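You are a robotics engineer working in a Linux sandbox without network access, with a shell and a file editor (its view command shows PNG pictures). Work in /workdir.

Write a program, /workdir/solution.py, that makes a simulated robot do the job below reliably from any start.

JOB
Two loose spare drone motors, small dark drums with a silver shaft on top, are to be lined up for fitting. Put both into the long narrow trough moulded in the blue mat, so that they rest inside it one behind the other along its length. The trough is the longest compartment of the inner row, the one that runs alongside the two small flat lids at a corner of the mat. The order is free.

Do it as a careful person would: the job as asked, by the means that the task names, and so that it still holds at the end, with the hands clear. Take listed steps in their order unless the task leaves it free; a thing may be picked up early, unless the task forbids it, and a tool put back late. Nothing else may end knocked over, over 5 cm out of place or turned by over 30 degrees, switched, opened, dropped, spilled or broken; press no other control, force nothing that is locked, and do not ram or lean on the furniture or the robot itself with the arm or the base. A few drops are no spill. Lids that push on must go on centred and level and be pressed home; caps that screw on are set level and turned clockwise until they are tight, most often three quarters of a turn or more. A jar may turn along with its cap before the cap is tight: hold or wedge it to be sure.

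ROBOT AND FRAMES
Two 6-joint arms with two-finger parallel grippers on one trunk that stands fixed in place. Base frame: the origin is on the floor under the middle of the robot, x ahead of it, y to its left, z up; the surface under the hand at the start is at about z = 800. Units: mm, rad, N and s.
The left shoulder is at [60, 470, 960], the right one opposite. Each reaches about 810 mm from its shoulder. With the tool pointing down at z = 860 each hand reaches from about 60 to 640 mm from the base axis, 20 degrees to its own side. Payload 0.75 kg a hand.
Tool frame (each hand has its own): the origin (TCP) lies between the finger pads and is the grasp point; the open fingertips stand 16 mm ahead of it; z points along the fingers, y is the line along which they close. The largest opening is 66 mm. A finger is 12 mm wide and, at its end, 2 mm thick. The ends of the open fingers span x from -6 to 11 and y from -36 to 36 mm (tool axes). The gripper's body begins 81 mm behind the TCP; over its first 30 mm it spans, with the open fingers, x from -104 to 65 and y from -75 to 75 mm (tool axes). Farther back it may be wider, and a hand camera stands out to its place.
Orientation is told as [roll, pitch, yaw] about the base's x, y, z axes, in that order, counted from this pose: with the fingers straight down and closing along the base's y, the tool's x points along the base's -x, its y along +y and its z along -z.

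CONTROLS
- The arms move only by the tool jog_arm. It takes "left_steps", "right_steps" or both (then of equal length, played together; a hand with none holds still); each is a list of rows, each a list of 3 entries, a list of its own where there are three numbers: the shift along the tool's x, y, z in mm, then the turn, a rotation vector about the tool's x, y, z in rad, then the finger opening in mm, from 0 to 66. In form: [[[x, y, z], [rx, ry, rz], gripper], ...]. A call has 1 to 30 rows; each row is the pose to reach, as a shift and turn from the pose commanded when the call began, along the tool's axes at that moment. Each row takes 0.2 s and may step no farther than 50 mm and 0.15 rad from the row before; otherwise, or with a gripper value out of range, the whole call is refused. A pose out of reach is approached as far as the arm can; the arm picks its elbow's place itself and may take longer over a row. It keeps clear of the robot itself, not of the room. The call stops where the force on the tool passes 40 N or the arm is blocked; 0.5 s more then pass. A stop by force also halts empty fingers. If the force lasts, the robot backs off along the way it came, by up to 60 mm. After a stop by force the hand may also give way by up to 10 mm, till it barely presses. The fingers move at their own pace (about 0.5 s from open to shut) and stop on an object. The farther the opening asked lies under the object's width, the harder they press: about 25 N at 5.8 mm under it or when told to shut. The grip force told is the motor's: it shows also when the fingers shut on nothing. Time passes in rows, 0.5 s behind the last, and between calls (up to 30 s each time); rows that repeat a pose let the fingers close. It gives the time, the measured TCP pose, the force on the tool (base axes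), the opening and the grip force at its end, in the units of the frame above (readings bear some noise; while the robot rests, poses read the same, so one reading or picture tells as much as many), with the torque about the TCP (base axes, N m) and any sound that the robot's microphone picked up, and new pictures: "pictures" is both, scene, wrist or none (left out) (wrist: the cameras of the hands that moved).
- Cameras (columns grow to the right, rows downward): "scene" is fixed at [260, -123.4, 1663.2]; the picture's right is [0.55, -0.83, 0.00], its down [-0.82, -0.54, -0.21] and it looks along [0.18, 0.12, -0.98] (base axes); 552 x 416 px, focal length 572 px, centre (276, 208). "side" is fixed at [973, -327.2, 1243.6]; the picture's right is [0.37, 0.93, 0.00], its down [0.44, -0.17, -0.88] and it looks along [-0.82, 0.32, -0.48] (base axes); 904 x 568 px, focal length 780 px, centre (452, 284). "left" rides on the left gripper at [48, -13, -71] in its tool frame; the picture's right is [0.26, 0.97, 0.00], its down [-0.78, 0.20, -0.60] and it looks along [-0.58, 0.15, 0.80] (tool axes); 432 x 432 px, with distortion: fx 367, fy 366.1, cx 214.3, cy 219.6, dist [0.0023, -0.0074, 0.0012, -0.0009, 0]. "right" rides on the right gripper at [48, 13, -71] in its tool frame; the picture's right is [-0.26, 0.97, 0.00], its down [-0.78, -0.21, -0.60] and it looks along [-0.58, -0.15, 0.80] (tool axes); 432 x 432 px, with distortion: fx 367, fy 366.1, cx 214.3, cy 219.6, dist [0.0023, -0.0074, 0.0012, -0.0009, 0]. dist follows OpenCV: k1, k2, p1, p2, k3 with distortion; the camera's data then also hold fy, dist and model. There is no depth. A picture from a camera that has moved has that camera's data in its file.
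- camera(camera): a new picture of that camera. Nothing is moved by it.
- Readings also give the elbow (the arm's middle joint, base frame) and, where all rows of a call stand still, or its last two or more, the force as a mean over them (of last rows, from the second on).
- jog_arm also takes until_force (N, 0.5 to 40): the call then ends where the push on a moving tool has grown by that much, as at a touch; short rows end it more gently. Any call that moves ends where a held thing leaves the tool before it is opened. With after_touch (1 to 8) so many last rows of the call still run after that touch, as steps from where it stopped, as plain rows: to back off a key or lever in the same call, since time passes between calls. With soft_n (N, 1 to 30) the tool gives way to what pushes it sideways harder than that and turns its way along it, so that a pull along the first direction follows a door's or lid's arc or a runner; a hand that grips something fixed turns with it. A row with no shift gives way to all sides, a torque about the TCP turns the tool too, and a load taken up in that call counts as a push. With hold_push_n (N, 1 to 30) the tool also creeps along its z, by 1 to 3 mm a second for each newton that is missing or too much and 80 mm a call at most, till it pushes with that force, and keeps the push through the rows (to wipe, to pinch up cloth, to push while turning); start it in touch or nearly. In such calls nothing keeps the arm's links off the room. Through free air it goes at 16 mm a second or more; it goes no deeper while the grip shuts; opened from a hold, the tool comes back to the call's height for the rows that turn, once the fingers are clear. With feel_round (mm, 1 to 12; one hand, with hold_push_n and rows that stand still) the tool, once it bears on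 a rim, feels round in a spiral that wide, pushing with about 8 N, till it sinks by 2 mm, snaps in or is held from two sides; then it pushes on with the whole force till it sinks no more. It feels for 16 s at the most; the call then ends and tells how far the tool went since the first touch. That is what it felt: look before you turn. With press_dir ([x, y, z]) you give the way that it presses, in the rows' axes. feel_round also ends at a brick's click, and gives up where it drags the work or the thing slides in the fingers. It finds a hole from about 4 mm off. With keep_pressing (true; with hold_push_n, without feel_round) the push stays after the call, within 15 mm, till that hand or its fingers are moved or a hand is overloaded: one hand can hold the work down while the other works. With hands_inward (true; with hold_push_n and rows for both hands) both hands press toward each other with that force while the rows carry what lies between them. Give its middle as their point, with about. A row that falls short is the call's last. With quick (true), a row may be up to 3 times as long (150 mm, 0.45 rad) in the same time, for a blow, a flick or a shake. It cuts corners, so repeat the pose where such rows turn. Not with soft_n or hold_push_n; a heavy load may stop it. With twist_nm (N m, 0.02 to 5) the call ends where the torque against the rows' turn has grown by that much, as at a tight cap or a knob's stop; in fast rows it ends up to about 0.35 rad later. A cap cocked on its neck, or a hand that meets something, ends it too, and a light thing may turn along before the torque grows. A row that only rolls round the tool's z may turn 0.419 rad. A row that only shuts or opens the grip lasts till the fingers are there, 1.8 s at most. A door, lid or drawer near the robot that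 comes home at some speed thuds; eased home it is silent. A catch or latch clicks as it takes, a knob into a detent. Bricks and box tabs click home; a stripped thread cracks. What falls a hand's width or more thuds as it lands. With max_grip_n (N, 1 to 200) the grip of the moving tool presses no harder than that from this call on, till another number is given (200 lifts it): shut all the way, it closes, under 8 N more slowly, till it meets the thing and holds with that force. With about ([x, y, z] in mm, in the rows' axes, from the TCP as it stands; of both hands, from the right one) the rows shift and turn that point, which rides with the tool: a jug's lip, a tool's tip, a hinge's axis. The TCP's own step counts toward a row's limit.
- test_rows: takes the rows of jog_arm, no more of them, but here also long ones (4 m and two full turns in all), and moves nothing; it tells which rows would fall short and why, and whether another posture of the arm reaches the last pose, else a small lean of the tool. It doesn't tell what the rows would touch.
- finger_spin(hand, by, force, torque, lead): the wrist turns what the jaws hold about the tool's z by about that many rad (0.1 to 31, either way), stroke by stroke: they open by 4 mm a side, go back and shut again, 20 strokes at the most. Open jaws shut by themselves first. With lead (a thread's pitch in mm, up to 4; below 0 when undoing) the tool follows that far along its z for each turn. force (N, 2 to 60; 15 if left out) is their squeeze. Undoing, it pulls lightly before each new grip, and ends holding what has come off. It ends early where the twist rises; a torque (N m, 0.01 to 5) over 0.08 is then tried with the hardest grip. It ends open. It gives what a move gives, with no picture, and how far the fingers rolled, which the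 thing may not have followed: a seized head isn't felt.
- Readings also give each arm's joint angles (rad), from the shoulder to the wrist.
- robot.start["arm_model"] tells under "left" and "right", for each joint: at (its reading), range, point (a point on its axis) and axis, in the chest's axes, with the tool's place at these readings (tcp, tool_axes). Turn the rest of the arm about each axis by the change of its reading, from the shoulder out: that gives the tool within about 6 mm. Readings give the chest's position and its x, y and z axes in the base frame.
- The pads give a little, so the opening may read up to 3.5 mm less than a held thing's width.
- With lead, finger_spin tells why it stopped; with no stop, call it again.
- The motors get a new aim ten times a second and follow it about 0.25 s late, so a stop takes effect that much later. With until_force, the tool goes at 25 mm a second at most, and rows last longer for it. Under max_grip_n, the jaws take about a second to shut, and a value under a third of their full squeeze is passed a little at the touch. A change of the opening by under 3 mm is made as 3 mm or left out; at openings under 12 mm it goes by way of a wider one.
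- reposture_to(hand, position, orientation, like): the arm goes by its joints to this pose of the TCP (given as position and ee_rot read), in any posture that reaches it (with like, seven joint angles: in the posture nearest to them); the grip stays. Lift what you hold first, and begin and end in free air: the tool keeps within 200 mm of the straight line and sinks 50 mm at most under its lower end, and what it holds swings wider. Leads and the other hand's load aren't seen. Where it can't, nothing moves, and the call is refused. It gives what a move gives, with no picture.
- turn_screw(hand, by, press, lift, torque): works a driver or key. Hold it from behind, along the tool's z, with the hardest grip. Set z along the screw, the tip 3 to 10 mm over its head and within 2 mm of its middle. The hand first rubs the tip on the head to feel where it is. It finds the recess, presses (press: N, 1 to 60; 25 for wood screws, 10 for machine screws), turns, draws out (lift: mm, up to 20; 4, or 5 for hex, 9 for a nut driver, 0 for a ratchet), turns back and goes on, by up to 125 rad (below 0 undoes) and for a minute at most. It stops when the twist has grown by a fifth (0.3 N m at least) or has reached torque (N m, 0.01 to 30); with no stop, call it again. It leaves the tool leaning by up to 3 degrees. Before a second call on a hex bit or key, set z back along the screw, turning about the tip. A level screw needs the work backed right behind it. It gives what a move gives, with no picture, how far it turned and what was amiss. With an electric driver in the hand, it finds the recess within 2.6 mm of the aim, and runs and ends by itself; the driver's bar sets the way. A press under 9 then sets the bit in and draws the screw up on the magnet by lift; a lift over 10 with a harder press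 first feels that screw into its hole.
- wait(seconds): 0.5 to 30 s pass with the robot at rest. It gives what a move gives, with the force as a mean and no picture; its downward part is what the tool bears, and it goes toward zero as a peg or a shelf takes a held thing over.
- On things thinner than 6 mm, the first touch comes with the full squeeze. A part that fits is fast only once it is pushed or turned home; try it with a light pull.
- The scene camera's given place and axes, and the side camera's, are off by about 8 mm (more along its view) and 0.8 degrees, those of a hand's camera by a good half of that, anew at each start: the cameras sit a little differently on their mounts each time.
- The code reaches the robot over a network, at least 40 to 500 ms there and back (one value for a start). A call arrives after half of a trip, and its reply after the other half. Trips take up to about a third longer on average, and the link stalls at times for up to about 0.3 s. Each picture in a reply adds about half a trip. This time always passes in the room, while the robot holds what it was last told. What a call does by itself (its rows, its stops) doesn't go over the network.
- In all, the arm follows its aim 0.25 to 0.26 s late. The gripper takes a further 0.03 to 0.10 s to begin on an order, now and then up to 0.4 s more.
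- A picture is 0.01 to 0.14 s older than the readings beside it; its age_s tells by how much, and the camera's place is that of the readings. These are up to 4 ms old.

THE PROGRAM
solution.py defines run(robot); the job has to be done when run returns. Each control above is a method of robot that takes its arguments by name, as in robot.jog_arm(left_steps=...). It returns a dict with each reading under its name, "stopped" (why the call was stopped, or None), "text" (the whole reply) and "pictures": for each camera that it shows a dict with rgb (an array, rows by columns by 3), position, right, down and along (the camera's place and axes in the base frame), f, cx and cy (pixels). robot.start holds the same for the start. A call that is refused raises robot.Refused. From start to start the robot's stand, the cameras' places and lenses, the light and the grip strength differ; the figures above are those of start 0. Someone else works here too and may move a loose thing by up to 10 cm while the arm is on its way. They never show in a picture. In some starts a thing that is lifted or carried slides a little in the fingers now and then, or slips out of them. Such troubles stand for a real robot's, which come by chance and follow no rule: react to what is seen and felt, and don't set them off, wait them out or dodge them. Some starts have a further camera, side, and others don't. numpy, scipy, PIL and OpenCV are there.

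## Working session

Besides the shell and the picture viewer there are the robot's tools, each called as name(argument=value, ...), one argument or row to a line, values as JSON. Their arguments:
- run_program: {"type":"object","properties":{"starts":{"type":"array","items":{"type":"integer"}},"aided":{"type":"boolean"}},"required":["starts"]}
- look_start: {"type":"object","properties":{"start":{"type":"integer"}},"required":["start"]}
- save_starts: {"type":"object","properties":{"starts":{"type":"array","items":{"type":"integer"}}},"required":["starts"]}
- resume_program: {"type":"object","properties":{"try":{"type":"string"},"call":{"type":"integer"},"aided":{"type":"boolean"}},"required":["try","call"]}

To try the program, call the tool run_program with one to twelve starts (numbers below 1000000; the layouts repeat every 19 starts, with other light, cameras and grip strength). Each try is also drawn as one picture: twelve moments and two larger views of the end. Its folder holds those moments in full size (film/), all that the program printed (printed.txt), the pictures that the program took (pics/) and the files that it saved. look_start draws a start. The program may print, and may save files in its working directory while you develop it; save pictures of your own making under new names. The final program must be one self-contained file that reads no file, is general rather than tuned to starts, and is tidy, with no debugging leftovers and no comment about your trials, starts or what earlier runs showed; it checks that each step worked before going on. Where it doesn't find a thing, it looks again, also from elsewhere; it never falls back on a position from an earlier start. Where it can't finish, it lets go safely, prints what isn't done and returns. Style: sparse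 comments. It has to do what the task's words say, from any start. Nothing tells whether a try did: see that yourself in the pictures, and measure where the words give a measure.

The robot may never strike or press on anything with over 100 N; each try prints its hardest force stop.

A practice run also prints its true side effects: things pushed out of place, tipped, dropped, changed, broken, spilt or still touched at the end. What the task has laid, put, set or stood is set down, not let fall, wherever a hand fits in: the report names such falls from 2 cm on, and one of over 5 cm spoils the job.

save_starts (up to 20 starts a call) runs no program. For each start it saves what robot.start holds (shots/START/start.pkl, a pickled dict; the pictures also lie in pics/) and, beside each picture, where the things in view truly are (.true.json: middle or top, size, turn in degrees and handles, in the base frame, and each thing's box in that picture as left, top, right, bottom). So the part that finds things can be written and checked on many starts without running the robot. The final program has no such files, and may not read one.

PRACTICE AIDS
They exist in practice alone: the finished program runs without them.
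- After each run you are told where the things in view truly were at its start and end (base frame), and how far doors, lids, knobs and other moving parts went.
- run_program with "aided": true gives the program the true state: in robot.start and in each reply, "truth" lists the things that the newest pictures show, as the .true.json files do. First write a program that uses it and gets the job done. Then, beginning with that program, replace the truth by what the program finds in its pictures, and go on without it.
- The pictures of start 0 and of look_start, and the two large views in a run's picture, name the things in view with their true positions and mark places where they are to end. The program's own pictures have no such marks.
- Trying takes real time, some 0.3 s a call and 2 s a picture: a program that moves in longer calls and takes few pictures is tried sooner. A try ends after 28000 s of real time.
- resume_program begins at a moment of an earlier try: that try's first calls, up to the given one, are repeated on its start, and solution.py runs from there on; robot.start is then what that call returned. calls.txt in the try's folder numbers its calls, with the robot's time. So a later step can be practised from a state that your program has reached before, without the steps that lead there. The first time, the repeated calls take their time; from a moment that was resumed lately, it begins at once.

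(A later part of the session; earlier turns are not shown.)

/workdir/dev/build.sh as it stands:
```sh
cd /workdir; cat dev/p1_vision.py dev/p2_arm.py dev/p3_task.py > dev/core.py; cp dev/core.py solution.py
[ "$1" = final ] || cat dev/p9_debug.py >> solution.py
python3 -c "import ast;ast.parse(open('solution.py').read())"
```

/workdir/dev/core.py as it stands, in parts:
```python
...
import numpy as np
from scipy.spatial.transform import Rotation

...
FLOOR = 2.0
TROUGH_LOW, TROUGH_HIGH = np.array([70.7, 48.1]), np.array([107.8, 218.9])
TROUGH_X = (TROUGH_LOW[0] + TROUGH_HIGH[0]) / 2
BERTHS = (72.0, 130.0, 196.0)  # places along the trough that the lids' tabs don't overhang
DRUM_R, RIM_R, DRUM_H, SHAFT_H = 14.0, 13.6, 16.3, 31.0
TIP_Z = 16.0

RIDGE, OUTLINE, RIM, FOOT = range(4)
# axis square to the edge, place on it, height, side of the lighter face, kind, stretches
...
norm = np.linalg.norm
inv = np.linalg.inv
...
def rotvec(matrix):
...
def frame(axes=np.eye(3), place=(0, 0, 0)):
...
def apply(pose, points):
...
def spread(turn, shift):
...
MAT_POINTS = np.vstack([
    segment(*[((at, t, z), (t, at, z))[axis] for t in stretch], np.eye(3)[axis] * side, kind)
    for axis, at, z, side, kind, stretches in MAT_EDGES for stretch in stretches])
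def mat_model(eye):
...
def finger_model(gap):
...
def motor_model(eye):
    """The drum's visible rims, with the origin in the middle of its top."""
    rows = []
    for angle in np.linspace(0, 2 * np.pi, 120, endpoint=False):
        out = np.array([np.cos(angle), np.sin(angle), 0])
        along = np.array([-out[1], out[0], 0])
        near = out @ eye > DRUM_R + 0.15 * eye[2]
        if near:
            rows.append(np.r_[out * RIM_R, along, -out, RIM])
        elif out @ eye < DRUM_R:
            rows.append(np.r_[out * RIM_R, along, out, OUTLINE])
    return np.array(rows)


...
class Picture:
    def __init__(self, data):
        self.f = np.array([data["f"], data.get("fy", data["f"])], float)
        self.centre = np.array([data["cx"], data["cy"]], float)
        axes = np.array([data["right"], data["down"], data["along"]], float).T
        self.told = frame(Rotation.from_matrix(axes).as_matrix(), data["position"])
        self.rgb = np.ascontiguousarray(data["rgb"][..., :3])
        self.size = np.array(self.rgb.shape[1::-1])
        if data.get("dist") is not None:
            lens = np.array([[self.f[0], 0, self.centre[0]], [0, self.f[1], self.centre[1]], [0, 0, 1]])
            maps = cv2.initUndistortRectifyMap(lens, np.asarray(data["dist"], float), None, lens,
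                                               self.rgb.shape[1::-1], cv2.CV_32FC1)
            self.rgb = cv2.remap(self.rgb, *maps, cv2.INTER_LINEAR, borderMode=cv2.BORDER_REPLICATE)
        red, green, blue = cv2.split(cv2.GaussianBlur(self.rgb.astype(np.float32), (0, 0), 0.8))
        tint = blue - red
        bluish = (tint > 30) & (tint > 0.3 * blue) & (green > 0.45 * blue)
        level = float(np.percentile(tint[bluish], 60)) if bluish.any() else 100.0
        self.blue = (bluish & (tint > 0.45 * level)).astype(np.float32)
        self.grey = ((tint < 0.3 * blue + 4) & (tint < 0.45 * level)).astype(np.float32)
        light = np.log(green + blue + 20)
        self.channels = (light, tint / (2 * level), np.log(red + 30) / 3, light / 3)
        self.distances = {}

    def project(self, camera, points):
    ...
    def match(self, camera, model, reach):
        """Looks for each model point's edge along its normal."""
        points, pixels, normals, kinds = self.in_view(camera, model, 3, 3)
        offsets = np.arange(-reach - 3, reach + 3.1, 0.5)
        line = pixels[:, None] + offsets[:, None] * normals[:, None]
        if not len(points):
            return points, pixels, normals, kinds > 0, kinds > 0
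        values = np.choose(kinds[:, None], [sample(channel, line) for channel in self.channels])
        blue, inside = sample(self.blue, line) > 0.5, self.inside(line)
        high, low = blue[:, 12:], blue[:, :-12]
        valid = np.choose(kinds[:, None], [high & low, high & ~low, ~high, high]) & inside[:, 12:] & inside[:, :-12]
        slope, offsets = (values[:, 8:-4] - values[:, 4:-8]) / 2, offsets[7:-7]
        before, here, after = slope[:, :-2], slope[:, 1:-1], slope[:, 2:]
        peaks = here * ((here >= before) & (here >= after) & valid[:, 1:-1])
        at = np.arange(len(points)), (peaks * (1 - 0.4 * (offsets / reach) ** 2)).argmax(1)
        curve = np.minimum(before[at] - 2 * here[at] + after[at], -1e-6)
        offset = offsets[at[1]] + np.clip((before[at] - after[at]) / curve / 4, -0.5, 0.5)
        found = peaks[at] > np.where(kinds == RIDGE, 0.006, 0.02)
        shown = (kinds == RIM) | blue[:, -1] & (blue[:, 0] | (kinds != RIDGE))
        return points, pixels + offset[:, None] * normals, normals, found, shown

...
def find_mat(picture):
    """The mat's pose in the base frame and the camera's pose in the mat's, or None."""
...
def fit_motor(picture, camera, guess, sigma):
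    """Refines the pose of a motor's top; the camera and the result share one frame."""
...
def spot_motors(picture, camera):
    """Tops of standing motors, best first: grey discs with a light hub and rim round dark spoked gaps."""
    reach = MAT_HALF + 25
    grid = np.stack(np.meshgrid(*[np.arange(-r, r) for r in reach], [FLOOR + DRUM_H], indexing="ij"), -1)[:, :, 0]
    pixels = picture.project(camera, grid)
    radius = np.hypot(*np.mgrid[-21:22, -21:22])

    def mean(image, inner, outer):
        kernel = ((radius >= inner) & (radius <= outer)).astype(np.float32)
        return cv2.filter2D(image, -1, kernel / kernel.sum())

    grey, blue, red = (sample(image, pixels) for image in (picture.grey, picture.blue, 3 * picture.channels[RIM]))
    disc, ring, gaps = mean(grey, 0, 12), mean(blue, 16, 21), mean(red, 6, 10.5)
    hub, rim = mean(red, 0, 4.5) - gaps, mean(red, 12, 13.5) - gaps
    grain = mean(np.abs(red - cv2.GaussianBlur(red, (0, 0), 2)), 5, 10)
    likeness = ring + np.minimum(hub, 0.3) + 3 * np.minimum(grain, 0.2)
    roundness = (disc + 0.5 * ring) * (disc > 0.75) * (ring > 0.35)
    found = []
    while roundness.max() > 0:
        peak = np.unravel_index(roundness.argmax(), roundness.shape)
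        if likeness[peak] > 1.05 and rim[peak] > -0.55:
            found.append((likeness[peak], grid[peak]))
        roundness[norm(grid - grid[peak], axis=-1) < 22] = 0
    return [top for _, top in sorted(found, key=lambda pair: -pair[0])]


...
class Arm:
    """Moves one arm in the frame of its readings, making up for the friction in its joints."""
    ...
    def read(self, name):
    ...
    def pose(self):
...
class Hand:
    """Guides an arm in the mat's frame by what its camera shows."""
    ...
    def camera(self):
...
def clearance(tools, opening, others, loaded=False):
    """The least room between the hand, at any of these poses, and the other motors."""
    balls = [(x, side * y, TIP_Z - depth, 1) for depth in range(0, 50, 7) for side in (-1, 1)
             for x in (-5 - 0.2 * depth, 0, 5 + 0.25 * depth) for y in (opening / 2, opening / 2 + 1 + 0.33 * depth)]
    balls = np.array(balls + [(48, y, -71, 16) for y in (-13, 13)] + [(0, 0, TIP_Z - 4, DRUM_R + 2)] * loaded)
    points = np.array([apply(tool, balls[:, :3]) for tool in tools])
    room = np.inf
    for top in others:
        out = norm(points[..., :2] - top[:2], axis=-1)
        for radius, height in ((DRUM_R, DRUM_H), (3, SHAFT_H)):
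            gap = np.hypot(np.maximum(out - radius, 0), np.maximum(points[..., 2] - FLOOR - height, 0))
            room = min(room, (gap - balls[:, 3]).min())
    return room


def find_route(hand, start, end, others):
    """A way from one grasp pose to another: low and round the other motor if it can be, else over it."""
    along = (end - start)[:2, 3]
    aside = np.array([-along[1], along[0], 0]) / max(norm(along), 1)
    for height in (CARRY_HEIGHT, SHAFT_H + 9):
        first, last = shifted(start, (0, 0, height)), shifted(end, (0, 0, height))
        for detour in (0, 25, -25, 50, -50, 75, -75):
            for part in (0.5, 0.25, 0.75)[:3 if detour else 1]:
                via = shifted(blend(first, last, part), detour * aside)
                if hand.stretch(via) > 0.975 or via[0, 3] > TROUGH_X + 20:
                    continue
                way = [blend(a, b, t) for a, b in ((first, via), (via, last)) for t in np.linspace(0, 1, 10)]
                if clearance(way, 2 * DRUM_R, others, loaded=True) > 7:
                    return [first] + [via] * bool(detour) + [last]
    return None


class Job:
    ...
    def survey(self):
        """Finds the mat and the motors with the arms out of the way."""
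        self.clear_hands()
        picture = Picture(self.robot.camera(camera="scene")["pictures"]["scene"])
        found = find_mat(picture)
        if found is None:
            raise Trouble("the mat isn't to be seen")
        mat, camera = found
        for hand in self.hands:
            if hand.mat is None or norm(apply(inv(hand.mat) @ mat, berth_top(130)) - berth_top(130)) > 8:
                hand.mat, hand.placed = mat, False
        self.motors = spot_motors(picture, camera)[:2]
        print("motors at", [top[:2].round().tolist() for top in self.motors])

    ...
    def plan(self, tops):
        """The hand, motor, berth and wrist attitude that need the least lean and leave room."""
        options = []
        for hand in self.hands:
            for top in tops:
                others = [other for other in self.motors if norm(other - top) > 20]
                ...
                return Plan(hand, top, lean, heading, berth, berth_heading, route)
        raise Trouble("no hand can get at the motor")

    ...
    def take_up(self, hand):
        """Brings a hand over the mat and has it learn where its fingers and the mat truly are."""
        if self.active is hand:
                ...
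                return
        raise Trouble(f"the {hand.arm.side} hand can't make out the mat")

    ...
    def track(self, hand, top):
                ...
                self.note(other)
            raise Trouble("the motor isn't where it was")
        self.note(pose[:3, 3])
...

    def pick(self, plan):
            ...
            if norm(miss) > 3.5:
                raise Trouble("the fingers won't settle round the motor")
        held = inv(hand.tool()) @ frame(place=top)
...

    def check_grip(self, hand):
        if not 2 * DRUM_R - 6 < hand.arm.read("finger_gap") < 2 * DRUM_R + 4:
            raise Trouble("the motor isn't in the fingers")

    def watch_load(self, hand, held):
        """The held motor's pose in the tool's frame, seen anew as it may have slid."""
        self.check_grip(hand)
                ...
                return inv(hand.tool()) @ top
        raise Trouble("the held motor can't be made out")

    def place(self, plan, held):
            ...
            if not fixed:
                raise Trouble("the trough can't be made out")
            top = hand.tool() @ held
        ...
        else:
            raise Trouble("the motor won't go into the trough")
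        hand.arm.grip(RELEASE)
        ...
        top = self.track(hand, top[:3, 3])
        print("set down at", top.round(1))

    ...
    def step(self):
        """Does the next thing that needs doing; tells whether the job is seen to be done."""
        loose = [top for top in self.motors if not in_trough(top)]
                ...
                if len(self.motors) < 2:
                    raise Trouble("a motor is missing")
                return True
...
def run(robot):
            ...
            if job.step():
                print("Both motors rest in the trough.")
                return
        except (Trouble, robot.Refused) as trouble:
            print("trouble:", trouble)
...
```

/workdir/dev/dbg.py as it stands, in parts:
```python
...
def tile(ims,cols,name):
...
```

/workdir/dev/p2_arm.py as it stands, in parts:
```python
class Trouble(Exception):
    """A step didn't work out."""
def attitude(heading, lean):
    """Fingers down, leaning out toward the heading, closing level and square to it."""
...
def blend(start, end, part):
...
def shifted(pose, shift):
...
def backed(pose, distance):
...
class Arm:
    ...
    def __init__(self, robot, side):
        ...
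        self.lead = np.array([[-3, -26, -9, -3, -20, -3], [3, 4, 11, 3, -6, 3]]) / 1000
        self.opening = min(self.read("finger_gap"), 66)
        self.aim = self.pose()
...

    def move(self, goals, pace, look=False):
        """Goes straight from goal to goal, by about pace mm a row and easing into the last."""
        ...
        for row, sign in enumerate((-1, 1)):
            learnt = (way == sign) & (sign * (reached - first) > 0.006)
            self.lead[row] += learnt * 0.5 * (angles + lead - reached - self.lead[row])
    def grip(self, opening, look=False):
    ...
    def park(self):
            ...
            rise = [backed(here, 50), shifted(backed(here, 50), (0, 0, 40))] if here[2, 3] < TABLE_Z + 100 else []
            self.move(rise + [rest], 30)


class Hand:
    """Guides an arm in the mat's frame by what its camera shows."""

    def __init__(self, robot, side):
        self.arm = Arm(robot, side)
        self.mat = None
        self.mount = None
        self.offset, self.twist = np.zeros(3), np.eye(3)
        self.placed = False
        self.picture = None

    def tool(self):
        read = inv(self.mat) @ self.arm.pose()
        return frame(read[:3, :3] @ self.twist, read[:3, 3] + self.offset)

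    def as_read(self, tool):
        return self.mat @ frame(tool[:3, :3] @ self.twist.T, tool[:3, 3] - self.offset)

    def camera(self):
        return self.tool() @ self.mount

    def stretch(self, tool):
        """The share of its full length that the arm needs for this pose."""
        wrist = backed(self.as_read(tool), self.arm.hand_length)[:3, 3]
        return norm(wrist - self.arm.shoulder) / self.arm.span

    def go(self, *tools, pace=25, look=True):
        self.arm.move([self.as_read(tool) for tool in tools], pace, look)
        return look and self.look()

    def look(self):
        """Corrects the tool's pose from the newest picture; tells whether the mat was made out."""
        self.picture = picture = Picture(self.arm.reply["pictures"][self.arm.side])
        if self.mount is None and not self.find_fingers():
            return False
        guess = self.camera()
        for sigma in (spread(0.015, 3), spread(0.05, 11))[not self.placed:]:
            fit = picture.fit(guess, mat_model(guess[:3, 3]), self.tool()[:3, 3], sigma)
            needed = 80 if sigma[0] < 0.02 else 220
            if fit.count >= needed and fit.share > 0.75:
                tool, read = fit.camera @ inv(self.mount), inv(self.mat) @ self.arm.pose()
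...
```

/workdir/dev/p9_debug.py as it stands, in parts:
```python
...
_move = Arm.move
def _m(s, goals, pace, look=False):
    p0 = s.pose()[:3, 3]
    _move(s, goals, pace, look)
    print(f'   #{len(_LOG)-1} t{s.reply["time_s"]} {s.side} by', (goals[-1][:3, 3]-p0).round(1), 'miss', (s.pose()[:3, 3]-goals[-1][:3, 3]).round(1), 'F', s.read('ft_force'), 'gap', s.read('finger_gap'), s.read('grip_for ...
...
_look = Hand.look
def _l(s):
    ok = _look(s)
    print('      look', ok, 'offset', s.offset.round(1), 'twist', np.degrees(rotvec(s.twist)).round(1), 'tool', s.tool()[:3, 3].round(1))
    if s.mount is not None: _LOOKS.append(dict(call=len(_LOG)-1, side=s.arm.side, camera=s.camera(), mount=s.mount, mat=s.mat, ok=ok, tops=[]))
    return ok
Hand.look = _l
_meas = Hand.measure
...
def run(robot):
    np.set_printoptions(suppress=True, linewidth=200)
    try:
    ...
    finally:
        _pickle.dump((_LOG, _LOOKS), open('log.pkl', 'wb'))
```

```bash
cd /workdir; python3 - <<'E'
import pickle,sys
sys.path.insert(0,'dev')
from dbg import *
from core import *
L,K=pickle.load(open('runs/006_start3/log.pkl','rb'))
ims=[]
mount=K[0]['mount']
for c,p in ((11,(0.5,-.2,.8)),(14,(-.2,-.1,1.3)),(55,(-7.4,0,6.5)),(94,(.5,0,.6)),(114,(-.4,0,16.3)),(45,(9.1,.2,-5.6))):
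    if not L[c][2].get('pictures'): print('none',c); continue
    pic=Picture(L[c][2]['pictures']['right'])
    u=pic.project(mount,np.array(p,float)).astype(int)
    im=pic.rgb[max(0,u[1]-105):u[1]+105,u[0]-105:u[0]+105]
    ims.append(cv2.resize((255*(im/255.)**0.7).astype(np.uint8),None,fx=3,fy=3,interpolation=cv2.INTER_CUBIC))
tile(ims,3,'m0.png')
E
```

```text
(no output)
```

View /workdir/m0.png

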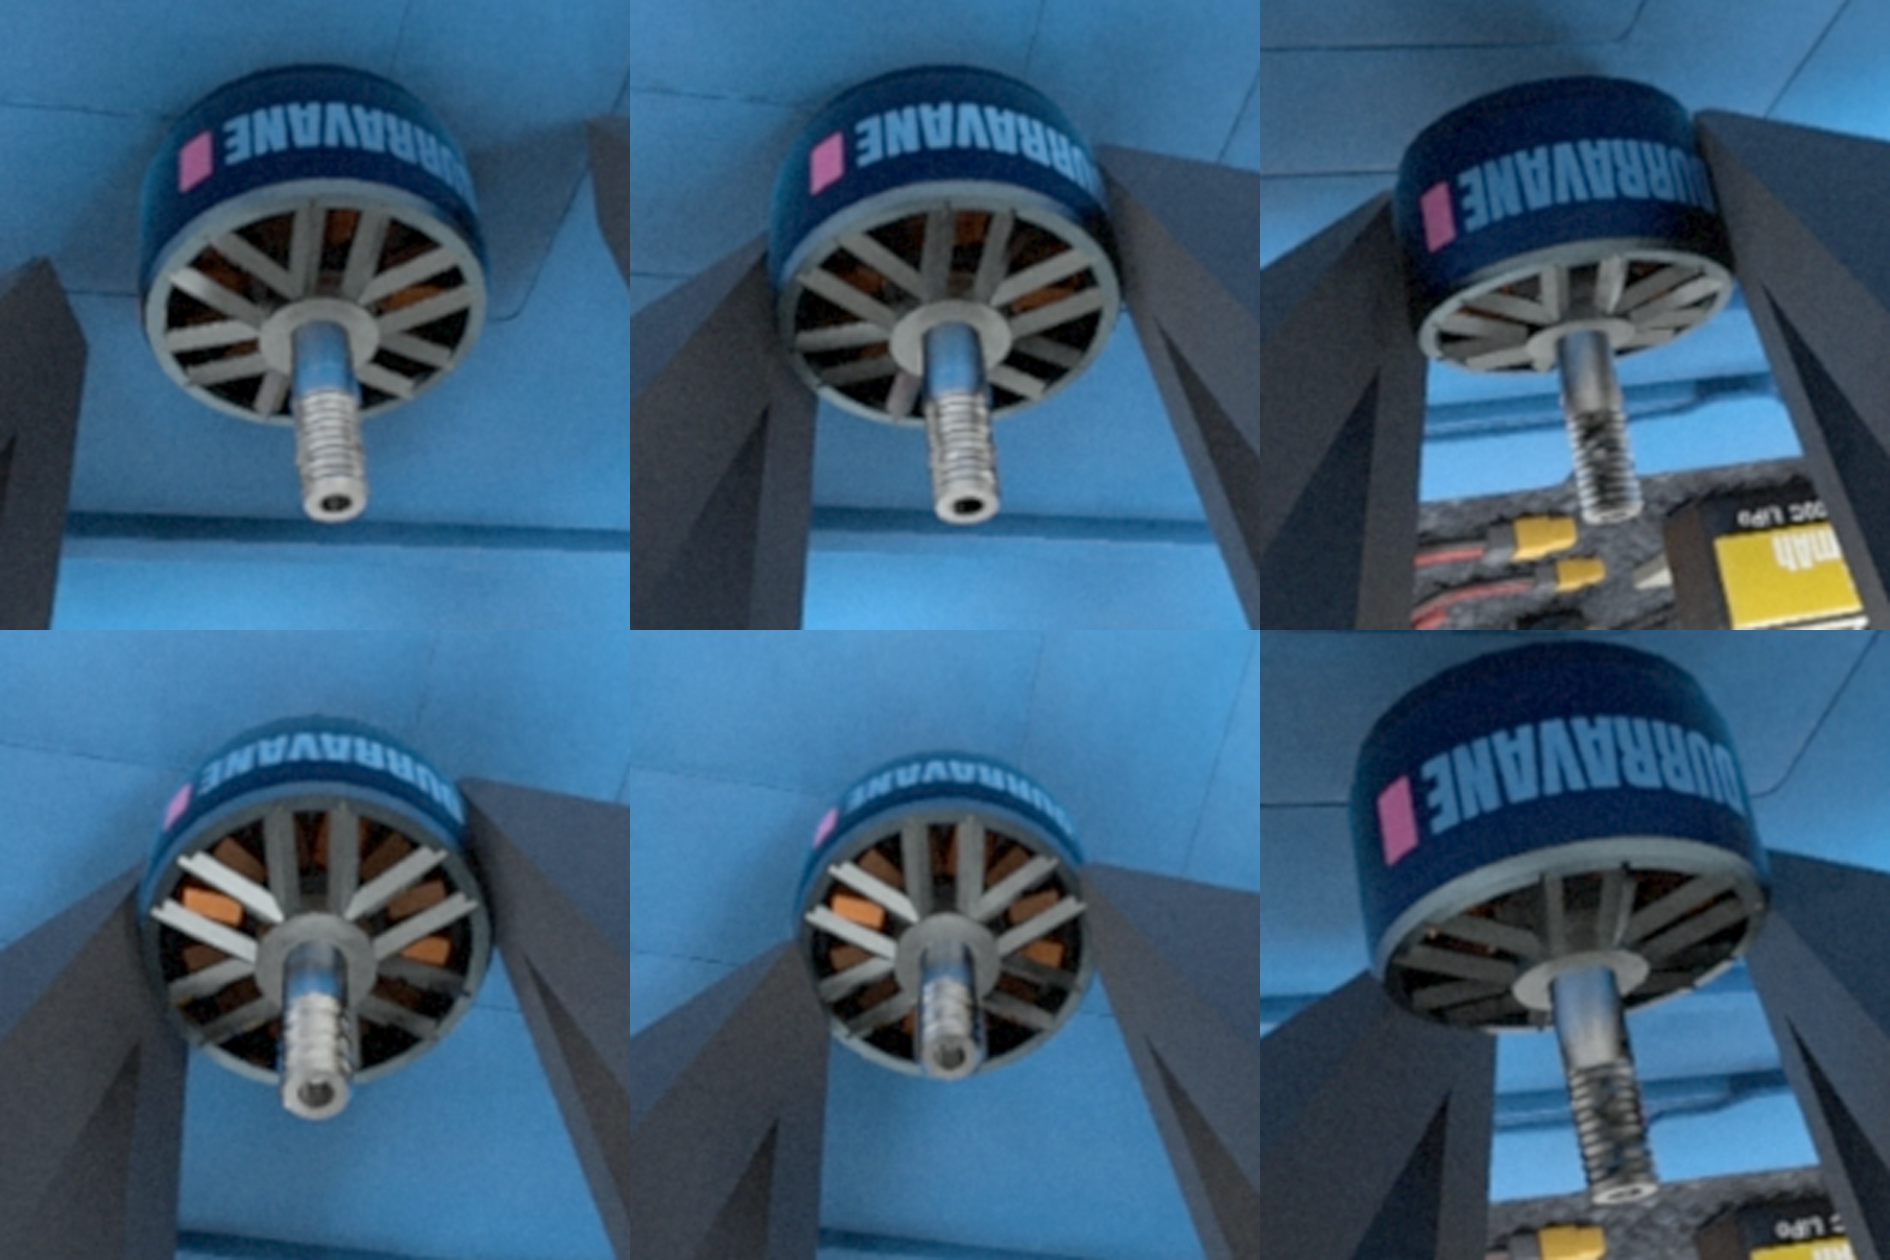

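```bash
cd /workdir; cat > dev/t7.py <<'E'
import pickle,sys
sys.path.insert(0,'dev')
from dbg import *
import core
from core import *
from scipy.optimize import least_squares
data=[]
for f in ('005_start0','006_start3'):
    L,K=pickle.load(open(f'runs/{f}/log.pkl','rb'))
    k=K[0]
    class R: start=L[0][2]
    arm=Arm(R,'right'); arm.reply=L[k['call']][2]
    h=Hand(R,'right'); h.mat=k['mat']; h.mount=k['mount']; h.arm=arm
    tool=k['camera']@inv(k['mount']); read=inv(h.mat)@arm.pose()
    h.offset,h.twist=tool[:3,3]-read[:3,3],read[:3,:3].T@tool[:3,:3]
    import re
    for line in open(f'runs/{f}/printed.txt'):
        m=re.match(r'EXP (\d+) (shut|down) .*top \[(.*?)\]',line)
        if m:
            arm.reply=L[int(m[1])][2]
            data.append((Picture(arm.reply['pictures']['right']),h.camera(),np.array(m[3].split(),float),np.degrees(np.arccos(-h.tool()[2,2]))))
def model(eye,rn,zn,rf,zf):
    rows=[]
    for angle in np.linspace(0,2*np.pi,120,endpoint=False):
        out=np.array([np.cos(angle),np.sin(angle),0]); along=np.array([-out[1],out[0],0])
        if out@eye>DRUM_R+0.15*eye[2]:
            rows.append(np.r_[out*rn+(0,0,zn),along,-out,RIM])
        elif out@eye<DRUM_R: rows.append(np.r_[out*rn,along,out,OUTLINE])
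    for angle in np.linspace(0,2*np.pi,120,endpoint=False):
        out=np.array([np.cos(angle),np.sin(angle),0]); along=np.array([-out[1],out[0],0])
        if rf and out@eye>DRUM_R+0.15*eye[2]: rows.append(np.r_[out*rf+(0,0,zf),along,out,FOOT])
    return np.array(rows)
for P in [(13.6,0,0,0),(13.6,-.4,0,0),(13.6,-.8,0,0),(13.6,-1.2,0,0),(13.6,-.6,14,-11),(13.6,-.6,14,-12),(13.6,-.6,14,-13)]:
    out=[]
    for pic,cam,top,lean in data:
        local=inv(frame(place=top))@cam
        fit=pic.fit(local,model(local[:3,3],*P),(0,0,0),spread((.1,.1,1e-3),4))
        t=cam@inv(fit.camera)
        out.append([lean,*np.degrees(t[:2,2]),t[2,3]-top[2],fit.count,fit.share*100])
    out=np.array(out)
    print(P)
    for lo,hi in ((-1,5),(10,20),(20,32),(32,45)):
        o=out[(out[:,0]>lo)&(out[:,0]<hi)]; print('   ',len(o),o.mean(0),o.std(0))
E
python3 dev/t7.py
```

```text
(13.6, 0, 0, 0)
    9 [ 0.2 -1.3 -0.3  0.  59.7 85.6] [0.1 0.3 0.3 0.4 7.  9.9]
    19 [16.1 -1.  -0.6  0.3 67.3 90.8] [0.3 0.3 0.3 0.3 4.1 3.8]
    4 [26.8 -1.5 -0.5 -0.3 61.2 80.3] [1.6 1.  0.2 0.1 0.8 1.4]
    8 [38.2 -1.8  0.3 -0.  61.2 88.5] [0.3 0.7 0.4 0.1 1.6 3.7]
(13.6, -0.4, 0, 0)
    9 [ 0.2 -0.8 -0.2 -0.1 60.3 86. ] [0.1 0.4 0.2 0.4 6.1 9.2]
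    19 [16.1 -0.5 -0.5  0.2 67.5 91.6] [0.3 0.3 0.3 0.3 3.9 3.5]
    4 [26.8 -1.5 -0.5 -0.4 60.2 79.8] [1.6 0.2 0.2 0.  2.2 3.1]
    8 [38.2 -1.2  0.5 -0.1 61.2 88.2] [0.3 0.8 0.4 0.1 1.3 3.8]
(13.6, -0.8, 0, 0)
    9 [ 0.2 -0.3 -0.1 -0.1 59.6 85.5] [ 0.1  0.4  0.3  0.4  7.3 10.2]
    19 [16.1  0.1 -0.3  0.1 67.8 91.8] [0.3 0.3 0.3 0.4 4.2 3.5]
    4 [26.8 -0.8 -0.3 -0.5 60.8 81.3] [1.6 0.2 0.1 0.1 1.1 2.2]
    8 [38.2 -0.8  0.6 -0.2 61.1 88.9] [0.3 0.9 0.6 0.2 1.7 4.5]
(13.6, -1.2, 0, 0)
    9 [ 0.2  0.2  0.1 -0.2 59.3 85.2] [0.1 0.3 0.3 0.4 6.4 9.5]
    19 [16.1  0.8 -0.2 -0.  67.9 92.5] [0.3 0.3 0.3 0.4 4.4 3.1]
    4 [26.8 -0.1 -0.1 -0.6 60.5 81.2] [1.6 0.1 0.2 0.2 1.5 2.6]
    8 [38.2  0.2  1.  -0.1 61.  89.3] [0.3 0.9 0.4 0.1 2.8 4.7]
(13.6, -0.6, 14, -11)
    9 [ 0.2  1.5  0.6  1.  77.7 74.3] [0.1 0.4 0.2 0.2 8.2 7.9]
    19 [16.1  0.4 -0.2  0.1 73.5 81.3] [0.3 2.2 1.2 0.9 2.9 4.7]
    4 [26.8 -1.2 -0.5 -0.5 65.  80.3] [1.6 0.1 0.1 0.2 6.6 3. ]
    8 [38.2 -1.6  0.3 -0.4 65.1 84.8] [0.3 0.9 0.7 0.2 6.5 3.7]
(13.6, -0.6, 14, -12)
    9 [ 0.2  0.3  0.1  0.3 78.6 75. ] [0.1 0.3 0.3 0.3 7.5 7.7]
    19 [16.1  2.3  0.7  2.  87.1 76.8] [0.3 0.4 0.3 0.5 3.7 3.2]
    4 [26.8 -1.4 -0.6 -0.8 65.5 80. ] [1.6 0.1 0.1 0.3 5.7 1.3]
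    8 [38.2 -1.3  0.4 -0.3 64.9 84.5] [0.3 1.1 0.7 0.3 4.5 1. ]
(13.6, -0.6, 14, -13)
    9 [ 0.2 -0.9 -0.4 -0.3 78.1 74.9] [0.1 0.3 0.4 0.3 8.  8.3]
    19 [16.1  0.6  0.   0.8 96.2 84.4] [0.3 0.2 0.2 0.3 4.9 1.9]
    4 [26.8 -0.6 -0.2  0.1 65.8 73. ] [1.6 0.7 0.4 0.5 7.4 4.6]
    8 [38.2 -1.7  0.3  0.1 63.6 76.7] [0.3 1.  1.  0.6 5.  5.2]
```

```bash
cd /workdir; python3 - <<'E'
import re
p=open('dev/p1_vision.py').read()
p=p.replace("RIDGE, OUTLINE, RIM, FOOT = range(4)","RIDGE, OUTLINE, RIM = range(3)")
p=p.replace("""        near = out @ eye > DRUM_R + 0.15 * eye[2]
        if near:
            rows.append(np.r_[out * RIM_R, along, -out, RIM])""","""        if out @ eye > DRUM_R + 0.15 * eye[2]:
            rows.append(np.r_[out * RIM_R - (0, 0, 1), along, -out, RIM])""")
p=p.replace("""        light = np.log(green + blue + 20)
        self.channels = (light, tint / (2 * level), np.log(red + 30) / 3, light / 3)""","""        self.channels = (np.log(green + blue + 20), tint / (2 * level), np.log(red + 30) / 3)""")
p=p.replace("[high & low, high & ~low, ~high, high]","[high & low, high & ~low, ~high]")
p=p.replace("BERTHS = (72.0, 130.0, 196.0)","BERTHS = (73.0, 132.0, 194.0)")
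p=p.replace("DRUM_R, RIM_R, DRUM_H, SHAFT_H = 14.0, 13.6, 16.3, 31.0","BASE_R, DRUM_R, RIM_R, DRUM_H, SHAFT_H = 13.0, 14.0, 13.6, 16.0, 31.0")
p=p.replace("from scipy.spatial.transform import Rotation","from scipy.spatial import cKDTree\nfrom scipy.spatial.transform import Rotation")
p=p.replace("""    \"\"\"Tops of standing motors, best first""","""    \"\"\"Feet of standing motors, best first""")
p=p.replace("found.append((likeness[peak], grid[peak]))","found.append((likeness[peak], grid[peak] - (0, 0, DRUM_H)))")
p=p.replace("return [top for _, top in sorted(found","return [foot for _, foot in sorted(found")
open('dev/p1_vision.py','w').write(p)

p=open('dev/p2_arm.py').read()
p=p.replace("def move(self, goals, pace, look=False):","def move(self, goals, pace, look=False, learn=True):")
p=p.replace("learnt = (way == sign) &","learnt = learn & (way == sign) &")
p=p.replace("self.move(rise + [rest], 30)","self.move(rise + [rest], 30, learn=False)")
p=p[:p.index("class Hand:")]+'''class Hand:
    """Guides an arm in the mat's frame by what its camera shows."""

    def __init__(self, robot, side):
        self.arm = Arm(robot, side)
        self.mat = None
        self.mount = None
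        # the true tool against its reading: as seen from high up, and as seen last
        self.anchor = None
        self.error = np.eye(3), np.zeros(3)
        self.picture = None
        self.fixed = False

    def tool(self, error=None):
        twist, offset = error or self.error
        read = inv(self.mat) @ self.arm.pose()
        return frame(read[:3, :3] @ twist, read[:3, 3] + offset)

    def as_read(self, tool):
        twist, offset = self.error
        return self.mat @ frame(tool[:3, :3] @ twist.T, tool[:3, 3] - offset)

    def camera(self):
        return self.tool() @ self.mount

    def stretch(self, tool):
        """The share of its full length that the arm needs for this pose."""
        wrist = backed(self.as_read(tool), self.arm.hand_length)[:3, 3]
        return norm(wrist - self.arm.shoulder) / self.arm.span

    def go(self, *tools, pace=25, look=True, learn=True):
        self.arm.move([self.as_read(tool) for tool in tools], pace, look, learn)
        if look:
            self.look()

    def look(self):
        """Corrects the tool's pose from the newest picture, if the mat can be made out in it."""
        self.picture = Picture(self.arm.reply["pictures"][self.arm.side])
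        self.fixed = False
        if self.mount is None and not self.find_fingers():
            return
        tool = self.tool(self.anchor)
        sigma, least, share = (spread(0.012, 2.5), 80, 0.7) if self.anchor else (spread(0.05, 11), 220, 0.8)
        guess = tool @ self.mount
        fit = self.picture.fit(guess, mat_model(guess[:3, 3]), tool[:3, 3], sigma)
        if fit.count >= least and fit.share > share:
            tool, read = fit.camera @ inv(self.mount), inv(self.mat) @ self.arm.pose()
            self.error = read[:3, :3].T @ tool[:3, :3], tool[:3, 3] - read[:3, 3]
            self.anchor = self.anchor or self.error
            self.fixed = True

    def find_fingers(self):
        guess = inv(self.arm.pose()) @ self.picture.told
        fit = self.picture.fit(guess, finger_model(self.arm.read("finger_gap")), (0, 0, TIP_Z), spread(0.005, 6))
        if fit.share > 0.75 and min((fit.points[:, 1] > 0).sum(), (fit.points[:, 1] < 0).sum()) >= 25:
            self.mount = fit.camera
        return self.mount is not None

    def measure(self, guess, sigma):
        """The pose of the motor's top near the guess, or None."""
        top, fit = fit_motor(self.picture, self.camera(), guess, sigma)
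        rim = 2 * np.pi * RIM_R * self.picture.f[0] / norm(fit.camera[:3, 3]) / 3
        return top if fit.count > max(12, 0.35 * rim) and fit.share > 0.65 else None

    def find(self, foot):
        """The pose of the top of a motor that stands, or leans on a wall, near this place."""
        return self.measure(frame(place=foot + (0, 0, DRUM_H)), spread((0.15, 0.15, 1e-3), 4))

    def motors_in_view(self):
        tops = [self.find(foot) for foot in spot_motors(self.picture, self.camera())[:3]]
        return [top for top in tops if top is not None]
'''
open('dev/p2_arm.py','w').write(p)
E
cat > dev/p3_task.py <<'E'


OPEN, SQUEEZE, RELEASE = 46.0, 20.0, 37.0
CARRY_HEIGHT, PRESS = 14.0, 2.0
WALLS = cKDTree(MAT_POINTS[MAT_POINTS[:, 2] > FLOOR + 2.5, :2])
Plan = namedtuple("Plan", "hand foot berth lean heading berth_heading")


def grasp_pose(foot, heading, lean):
    """The fingertips down on the floor at both sides of a motor: higher up, its bell slips from them."""
    axes = attitude(heading, lean)
    return frame(axes, foot + (0, 0, 3.5 * np.sin(lean)) - axes @ (1.5, 0, TIP_Z))


def tilt_of(top):
    return norm(top[:2, 2])


def foot_of(top):
    """The middle of a motor's base, at the height of its lowest point."""
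    return apply(top, (0, 0, -DRUM_H)) - (0, 0, BASE_R * tilt_of(top))


def in_trough(foot, slack):
    inset = BASE_R - slack
    return bool(np.all(foot[:2] > TROUGH_LOW + inset) and np.all(foot[:2] < TROUGH_HIGH - inset))


def apart(feet, foot, distance=20):
    return [other for other in feet if norm((other - foot)[:2]) > distance]


def wall_room(tool, opening):
    """The least room between the mat's walls and the fingertips as they close."""
    tips = [(x, side * y, TIP_Z) for x in np.linspace(-6, 6, 5) for side in (-1, 1)
            for y in np.linspace(DRUM_R, opening / 2 + 2, 4)]
    return WALLS.query(apply(tool, tips)[:, :2])[0].min()


def clearance(tools, opening, others, loaded=False):
    """The least room between the hand, at any of these poses, and the other motors."""
    balls = [(x, side * y, TIP_Z - depth, 1) for depth in range(0, 50, 7) for side in (-1, 1)
             for x in (-5 - 0.2 * depth, 0, 5 + 0.25 * depth) for y in (opening / 2, opening / 2 + 1 + 0.33 * depth)]
    balls += [(48, y, -71, 16) for y in (-13, 13)] + [(55, y, -81, 10) for y in range(-65, 66, 13)]
    balls = np.array(balls + [(0, 0, TIP_Z - 4, DRUM_R + 2)] * loaded)
    points = np.array([apply(tool, balls[:, :3]) for tool in tools])
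    room = np.inf
    for foot in others:
        out = norm(points[..., :2] - foot[:2], axis=-1)
        for radius, height in ((DRUM_R, DRUM_H), (3, SHAFT_H)):
            gap = np.hypot(np.maximum(out - radius, 0), np.maximum(points[..., 2] - foot[2] - height, 0))
            room = min(room, (gap - balls[:, 3]).min())
    return room


def find_route(hand, start, end, others):
    """A way from one grasp pose to another: low and round the other motor if it can be, else over it."""
    along = (end - start)[:2, 3]
    aside = np.array([-along[1], along[0], 0]) / max(norm(along), 1)
    for height in (CARRY_HEIGHT, SHAFT_H + 9):
        first, last = shifted(start, (0, 0, height)), shifted(end, (0, 0, height))
        for detour in (0, 25, -25, 50, -50, 75, -75):
            for part in (0.5, 0.25, 0.75)[:3 if detour else 1]:
                via = shifted(blend(first, last, part), detour * aside)
                if detour and (hand.stretch(via) > 0.975 or via[0, 3] > TROUGH_X + 20):
                    continue
                way = [blend(a, b, t) for a, b in ((first, via), (via, last)) for t in np.linspace(0, 1, 10)]
                room = min(7, clearance([first, last], 2 * DRUM_R, others, loaded=True) - 0.5)
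                if clearance(way, 2 * DRUM_R, others, loaded=True) > room:
                    return [first] + [via] * bool(detour) + [last]
    return [first, last]


def shoulder_heading(hand, place):
    away = place - apply(inv(hand.mat), hand.arm.shoulder)
    return np.arctan2(away[1], away[0])


def stance(hand, foot, wanted, lean, opening, others):
    """The cost and heading of the best way to stand the fingers round this place, or None."""
    best = None
    for turn in np.radians([0, 12, -12, 24, -24, 36, -36, 50, -50, 65, -65, 80, -80, 95, -95]):
        if best and best[0] <= 6 * abs(turn):
            break
        tool = grasp_pose(foot, wanted + turn, lean)
        if abs(wanted + turn - shoulder_heading(hand, foot)) < 1.6 and hand.stretch(tool) < 0.96 \
                and clearance([backed(tool, d) for d in (0, 12, 25, 40)], opening, others) > 4:
            choice = 6 * abs(turn) + 8 * max(0, 2.5 - wall_room(tool, opening)), wanted + turn
            best = min(best or choice, choice)
    return best


def plans(hand, foot, berth, others):
    """Ways for this hand to take a motor to a berth, each with its cost."""
    natural = shoulder_heading(hand, berth)
    square = np.pi * np.round(natural / np.pi)
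    wanted = square + np.clip(natural - square, -0.21, 0.21)
    for lean in np.radians(np.arange(16, 39, 3)):
        down = stance(hand, berth, wanted, lean, RELEASE, others)
        up = down and abs(down[1] - square) < 0.45 and stance(hand, foot, down[1], lean, OPEN, others)
        if up:
            route = find_route(hand, grasp_pose(foot, up[1], lean), grasp_pose(berth, down[1], lean), others)
            way = np.diff([tool[:3, 3] for tool in route], axis=0)
            cost = np.degrees(lean) + down[0] + up[0] + 0.04 * norm(way, axis=1).sum() + 0.3 * route[0][2, 3]
            yield cost, Plan(hand, foot, berth, lean, up[1], down[1])


class Job:
    def __init__(self, robot):
        self.robot = robot
        self.hands = [Hand(robot, side) for side in ("left", "right")]
        self.active = None
        self.loose, self.seated = [], []

    def others(self, foot):
        return apart(self.loose + self.seated, foot)

    def forget(self, foot):
        self.loose, self.seated = apart(self.loose, foot), apart(self.seated, foot)

    def note(self, hand, top):
        """Records a motor that a hand's camera has seen; tells whether it rests in the trough."""
        foot = foot_of(top)
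        self.forget(foot)
        seated = hand.fixed and in_trough(foot, 1.5) and tilt_of(top) < 0.1
        (self.seated if seated else self.loose).insert(0, foot)
        if len(self.loose + self.seated) > 2:
            (self.loose if len(self.loose) > (not seated) else self.seated).pop()
        return seated

    def clear_hands(self):
        for hand in sorted(self.hands, key=lambda hand: hand.arm.pose()[2, 3]):
            hand.arm.park()
        self.active = None

    def survey(self):
        """Finds the mat and the motors with the arms out of the way."""
        self.clear_hands()
        picture = Picture(self.robot.camera(camera="scene")["pictures"]["scene"])
        found = find_mat(picture)
        if found is None:
            raise Trouble("the mat isn't to be seen")
        mat, camera = found
        for hand in self.hands:
            if hand.mat is None or norm(apply(inv(hand.mat) @ mat, (90, 130, 0)) - (90, 130, 0)) > 8:
                hand.mat, hand.anchor = mat, None
        self.loose = spot_motors(picture, camera)[:2]
        self.seated = [foot for foot in self.seated if apart(self.loose, foot, 5) != self.loose] if 0 else \
            [foot for foot in self.seated if len(apart(self.loose, foot, 5)) < len(self.loose)]
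        for foot in self.seated:
            self.loose = apart(self.loose, foot)

    def plan(self):
        options = []
        for foot in self.loose:
            others = self.others(foot)
            for berth in (np.array([TROUGH_X, y, FLOOR]) for y in BERTHS):
                if len(apart(others, berth, 46)) == len(others):
                    options += [(cost + 10 * (hand is not self.active), plan)
                                for hand in self.hands for cost, plan in plans(hand, foot, berth, others)]
        if not options:
            raise Trouble("no hand can get at the motor")
        return min(options, key=lambda option: option[0])[1]

    def take_up(self, hand):
        """Brings a hand over the mat and has it learn where its fingers and the mat truly are."""
        self.clear_hands()
        hand.arm.opening = OPEN
        for x, y, z in ((-50, 85, 150), (-45, 125, 135), (-70, 50, 150), (-60, 160, 120), (-30, 20, 130)):
            tool = frame(attitude(0.4 * shoulder_heading(hand, np.array([x, y, z])), 0.15), (x, y, z))
            if hand.stretch(tool) < 0.975:
                hand.anchor = None
                hand.go(tool, pace=30, learn=False)
                if hand.fixed:
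                    self.active = hand
                    return
        raise Trouble(f"the {hand.arm.side} hand can't make out the mat")

    def track(self, hand, foot):
        """The pose of the top of the motor that was at this place."""
        top = hand.find(foot)
        if top is None:
            self.forget(foot)
            for other in hand.motors_in_view():
                self.note(hand, other)
            raise Trouble("the motor isn't where it was")
        return top

    def pick(self, plan):
        """Grips the motor and gives its top's pose in the tool's frame; None if it needs no moving."""
        hand, foot = plan.hand, plan.foot
        hand.arm.opening = OPEN
        stops, height = [90, 42, 10], 90
        for _ in range(9):
            height = stops.pop(0) if stops else height
            goal = grasp_pose(foot, plan.heading, plan.lean)
            goal = backed(goal, height) if height > 0 else shifted(goal, (0, 0, height))
            hand.go(goal, pace=25 if height > 40 else 8, learn=height > 0)
            top = self.track(hand, foot)
            if self.note(hand, top) and height < 90:
                return None
            foot = foot_of(top)
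            miss = apply(inv(hand.tool()), grasp_pose(foot, plan.heading, plan.lean)[:3, 3])
            print("pick", height, foot.round(1), np.degrees(top[:2, 2]).round(1), miss.round(1))
            if stops:
                continue
            if norm(miss[:2]) > 3.5:
                height = 10
            elif height < 0 and (miss[2] < 1.0 or height < -2 * PRESS):
                break
            else:
                height = min(height, 0) - PRESS
        else:
            raise Trouble("the fingers won't settle round the motor")
        held = inv(hand.tool()) @ top
        hand.arm.grip(SQUEEZE, look=True)
        hand.look()
        return self.watch_load(hand, held)

    def holding(self, hand):
        return hand.arm.opening == SQUEEZE and SQUEEZE + 3 < hand.arm.read("finger_gap") < 2 * DRUM_R + 3

    def watch_load(self, hand, held):
        """The held motor's pose in the tool's frame, seen anew as it may have slid."""
        if not self.holding(hand):
            raise Trouble("the motor isn't in the fingers")
        for sigma in (spread((0.05, 0.05, 1e-3), 2), spread((0.25, 0.25, 1e-3), 5)):
            top = hand.measure(hand.tool() @ held, sigma)
            if top is not None:
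                print("held", (inv(hand.tool()) @ top)[:3, 3].round(1), foot_of(top).round(1), np.degrees(top[:2, 2]).round(1))
                return inv(hand.tool()) @ top
        raise Trouble("the held motor can't be made out")

    def carry(self, plan, held):
        hand, start = plan.hand, plan.hand.tool()
        foot = foot_of(start @ held)
        self.forget(foot)
        end = grasp_pose(np.r_[plan.berth[:2], foot[2]], plan.berth_heading, plan.lean)
        route = find_route(hand, start, end, self.others(foot))
        rise = route[0][2, 3] - start[2, 3]
        lift, gained = rise, 0
        for _ in range(3):
            before = hand.arm.pose()[2, 3]
            hand.go(shifted(hand.tool(), (0, 0, rise - gained)), pace=6)
            gained += hand.arm.pose()[2, 3] - before
            now = self.watch_load(hand, held)
            if now[2, 3] - held[2, 3] > 4:
                raise Trouble("the motor slides out of the fingers")
            if gained > rise - 3.5:
                break
        level = hand.tool()[2, 3] + rise - gained - route[0][2, 3]
        hand.go(*[shifted(tool, (0, 0, level)) for tool in route[1:]], pace=12)
        return now

    def set_down(self, plan, held):
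        hand, axes = plan.hand, attitude(plan.berth_heading, plan.lean)
        height = CARRY_HEIGHT
        for _ in range(10):
            held = self.watch_load(hand, held)
            if not hand.fixed:
                raise Trouble("the trough can't be made out")
            foot = foot_of(hand.tool() @ held)
            miss = foot - plan.berth
            print("place", height, miss.round(1))
            if height < 0 and in_trough(foot, -0.5) and miss[2] < 1.5 - 0.4 * height:
                break
            centred = abs(miss[0]) < 2.5 and abs(miss[1]) < 4
            height = min(height, 0) - PRESS if centred and miss[2] < 10 else 7.0
            hand.go(frame(axes, plan.berth + (0, 0, height) - foot_of(frame(axes) @ held)), pace=5, learn=height > 0)
        else:
            raise Trouble("the motor won't go into the trough")
        hand.arm.grip(RELEASE)
        hand.go(backed(hand.tool(), 20), backed(hand.tool(), 50), pace=10)
        top = self.track(hand, foot)
        print("set down at", foot_of(top).round(1), np.degrees(top[:2, 2]).round(1))
        if not self.note(hand, top):
            raise Trouble("the motor doesn't rest in the trough")

    def recover(self):
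        """Puts down what the working hand holds, opens it, draws it back and looks what lies there."""
        hand = self.active
        if hand is None:
            return
        if self.holding(hand):
            tool = hand.tool()
            hand.go(shifted(tool, (0, 0, min(0, FLOOR + 1 - apply(tool, (0, 0, TIP_Z))[2]))), pace=5, look=False, learn=False)
        if hand.arm.opening == SQUEEZE:
            hand.arm.grip(RELEASE)
        if hand.tool()[2, 3] < 80:
            hand.go(backed(hand.tool(), 70), pace=12)
            for top in hand.motors_in_view():
                self.note(hand, top)

    def step(self):
        """Does the next thing that needs doing; tells whether the job is seen to be done."""
        if len(self.loose + self.seated) < 2 or not self.loose:
            self.survey()
            print("loose", self.loose, "seated", self.seated)
            if len(self.seated) == 2:
                return True
            if not self.loose:
                raise Trouble("a motor is missing")
        plan = self.plan()
        if plan.hand is not self.active:
            self.take_up(plan.hand)
            return False
        print("plan", plan.hand.arm.side, plan.foot.round(), plan.berth, np.degrees(plan[3:]).round())
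        held = self.pick(plan)
        if held is not None:
            self.set_down(plan, self.carry(plan, held))
        return False


def run(robot):
    job = Job(robot)
    for _ in range(14):
        try:
            if job.step():
                print("Both motors rest in the trough.")
                return
        except (Trouble, robot.Refused) as trouble:
            print("trouble:", trouble)
            try:
                job.recover()
            except (Trouble, robot.Refused) as trouble:
                print("trouble:", trouble)
    job.clear_hands()
    print(f"Not done: {len(job.seated)} of 2 motors are in the trough.")
E
python3 - <<'E'
p=open('/workdir/dev/p3_task.py').read()
p=p.replace("""[foot for foot in self.seated if apart(self.loose, foot, 5) != self.loose] if 0 else \\
            ""","")
open('/workdir/dev/p3_task.py','w').write(p)
p=open('/workdir/dev/p9_debug.py').read()
p=p.replace("def _m(s, goals, pace, look=False):","def _m(s, goals, pace, look=False, learn=True):").replace("_move(s, goals, pace, look)","_move(s, goals, pace, look, learn)")
p=p.replace("""    ok = _look(s)
    print('      look', ok, 'offset', s.offset.round(1), 'twist', np.degrees(rotvec(s.twist)).round(1), 'tool', s.tool()[:3, 3].round(1))""","""    _look(s); ok = s.fixed
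    print('      look', ok, 'offset', s.error[1].round(1), 'twist', np.degrees(rotvec(s.error[0])).round(1), 'tool', s.tool()[:3, 3].round(1), 'lead', (s.arm.lead[:, 1:5]*1000).round().astype(int).tolist())""")
p=p.replace("mat=s.mat, ok=ok,","mat=s.mat, ok=ok, anchor=s.anchor, error=s.error,").replace("    return ok\n","")
p=p.replace("    np.set_printoptions","    import sys, io; out = sys.stdout; sys.stdout = buf = io.StringIO()\n    np.set_printoptions")
p=p.replace("        _pickle.dump(","        sys.stdout = out; open('trace.txt', 'w').write(buf.getvalue())\n        print('\\n'.join(l for l in buf.getvalue().split('\\n') if l.startswith(('trouble', 'plan', 'set', 'Both', 'Not', 'loose'))))\n        _pickle.dump(")
open('/workdir/dev/p9_debug.py','w').write(p)
E
sh dev/build.sh; python3 - <<'E'
import sys,pickle,time
sys.path.insert(0,'dev')
from core import *
np.set_printoptions(precision=1,suppress=True)
for s in (0,1,2):
    class R: start=pickle.load(open(f'shots/{s}/start.pkl','rb'))
    job=Job(R); pic=Picture(R.start['pictures']['scene']); mat,cam=find_mat(pic)
    for h in job.hands: h.mat=mat
    job.loose=[np.array([12.,115,2]),np.array([-8.,185,2])]
    for i in range(2):
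        t=time.time(); p=job.plan(); print(s,p.hand.arm.side,p.foot,p.berth,np.degrees(p[3:]),round(time.time()-t,1)); job.active=p.hand
        job.forget(p.foot); job.seated.append(p.berth)
E
```

```text
0 right [ 12. 115.   2.] [ 89.2 132.    2. ] [16. 12. 12.] 0.2
0 right [ -8. 185.   2.] [89.2 73.   2. ] [16. 12. 12.] 0.1
1 right [ 12. 115.   2.] [89.2 73.   2. ] [16. 12. 12.] 0.2
1 right [ -8. 185.   2.] [ 89.2 132.    2. ] [16. 24. 24.] 0.0
2 left [ -8. 185.   2.] [ 89.2 194.    2. ] [ 16. -12. -12.] 0.1
2 left [ 12. 115.   2.] [ 89.2 132.    2. ] [ 25. -24. -24.] 0.0
```

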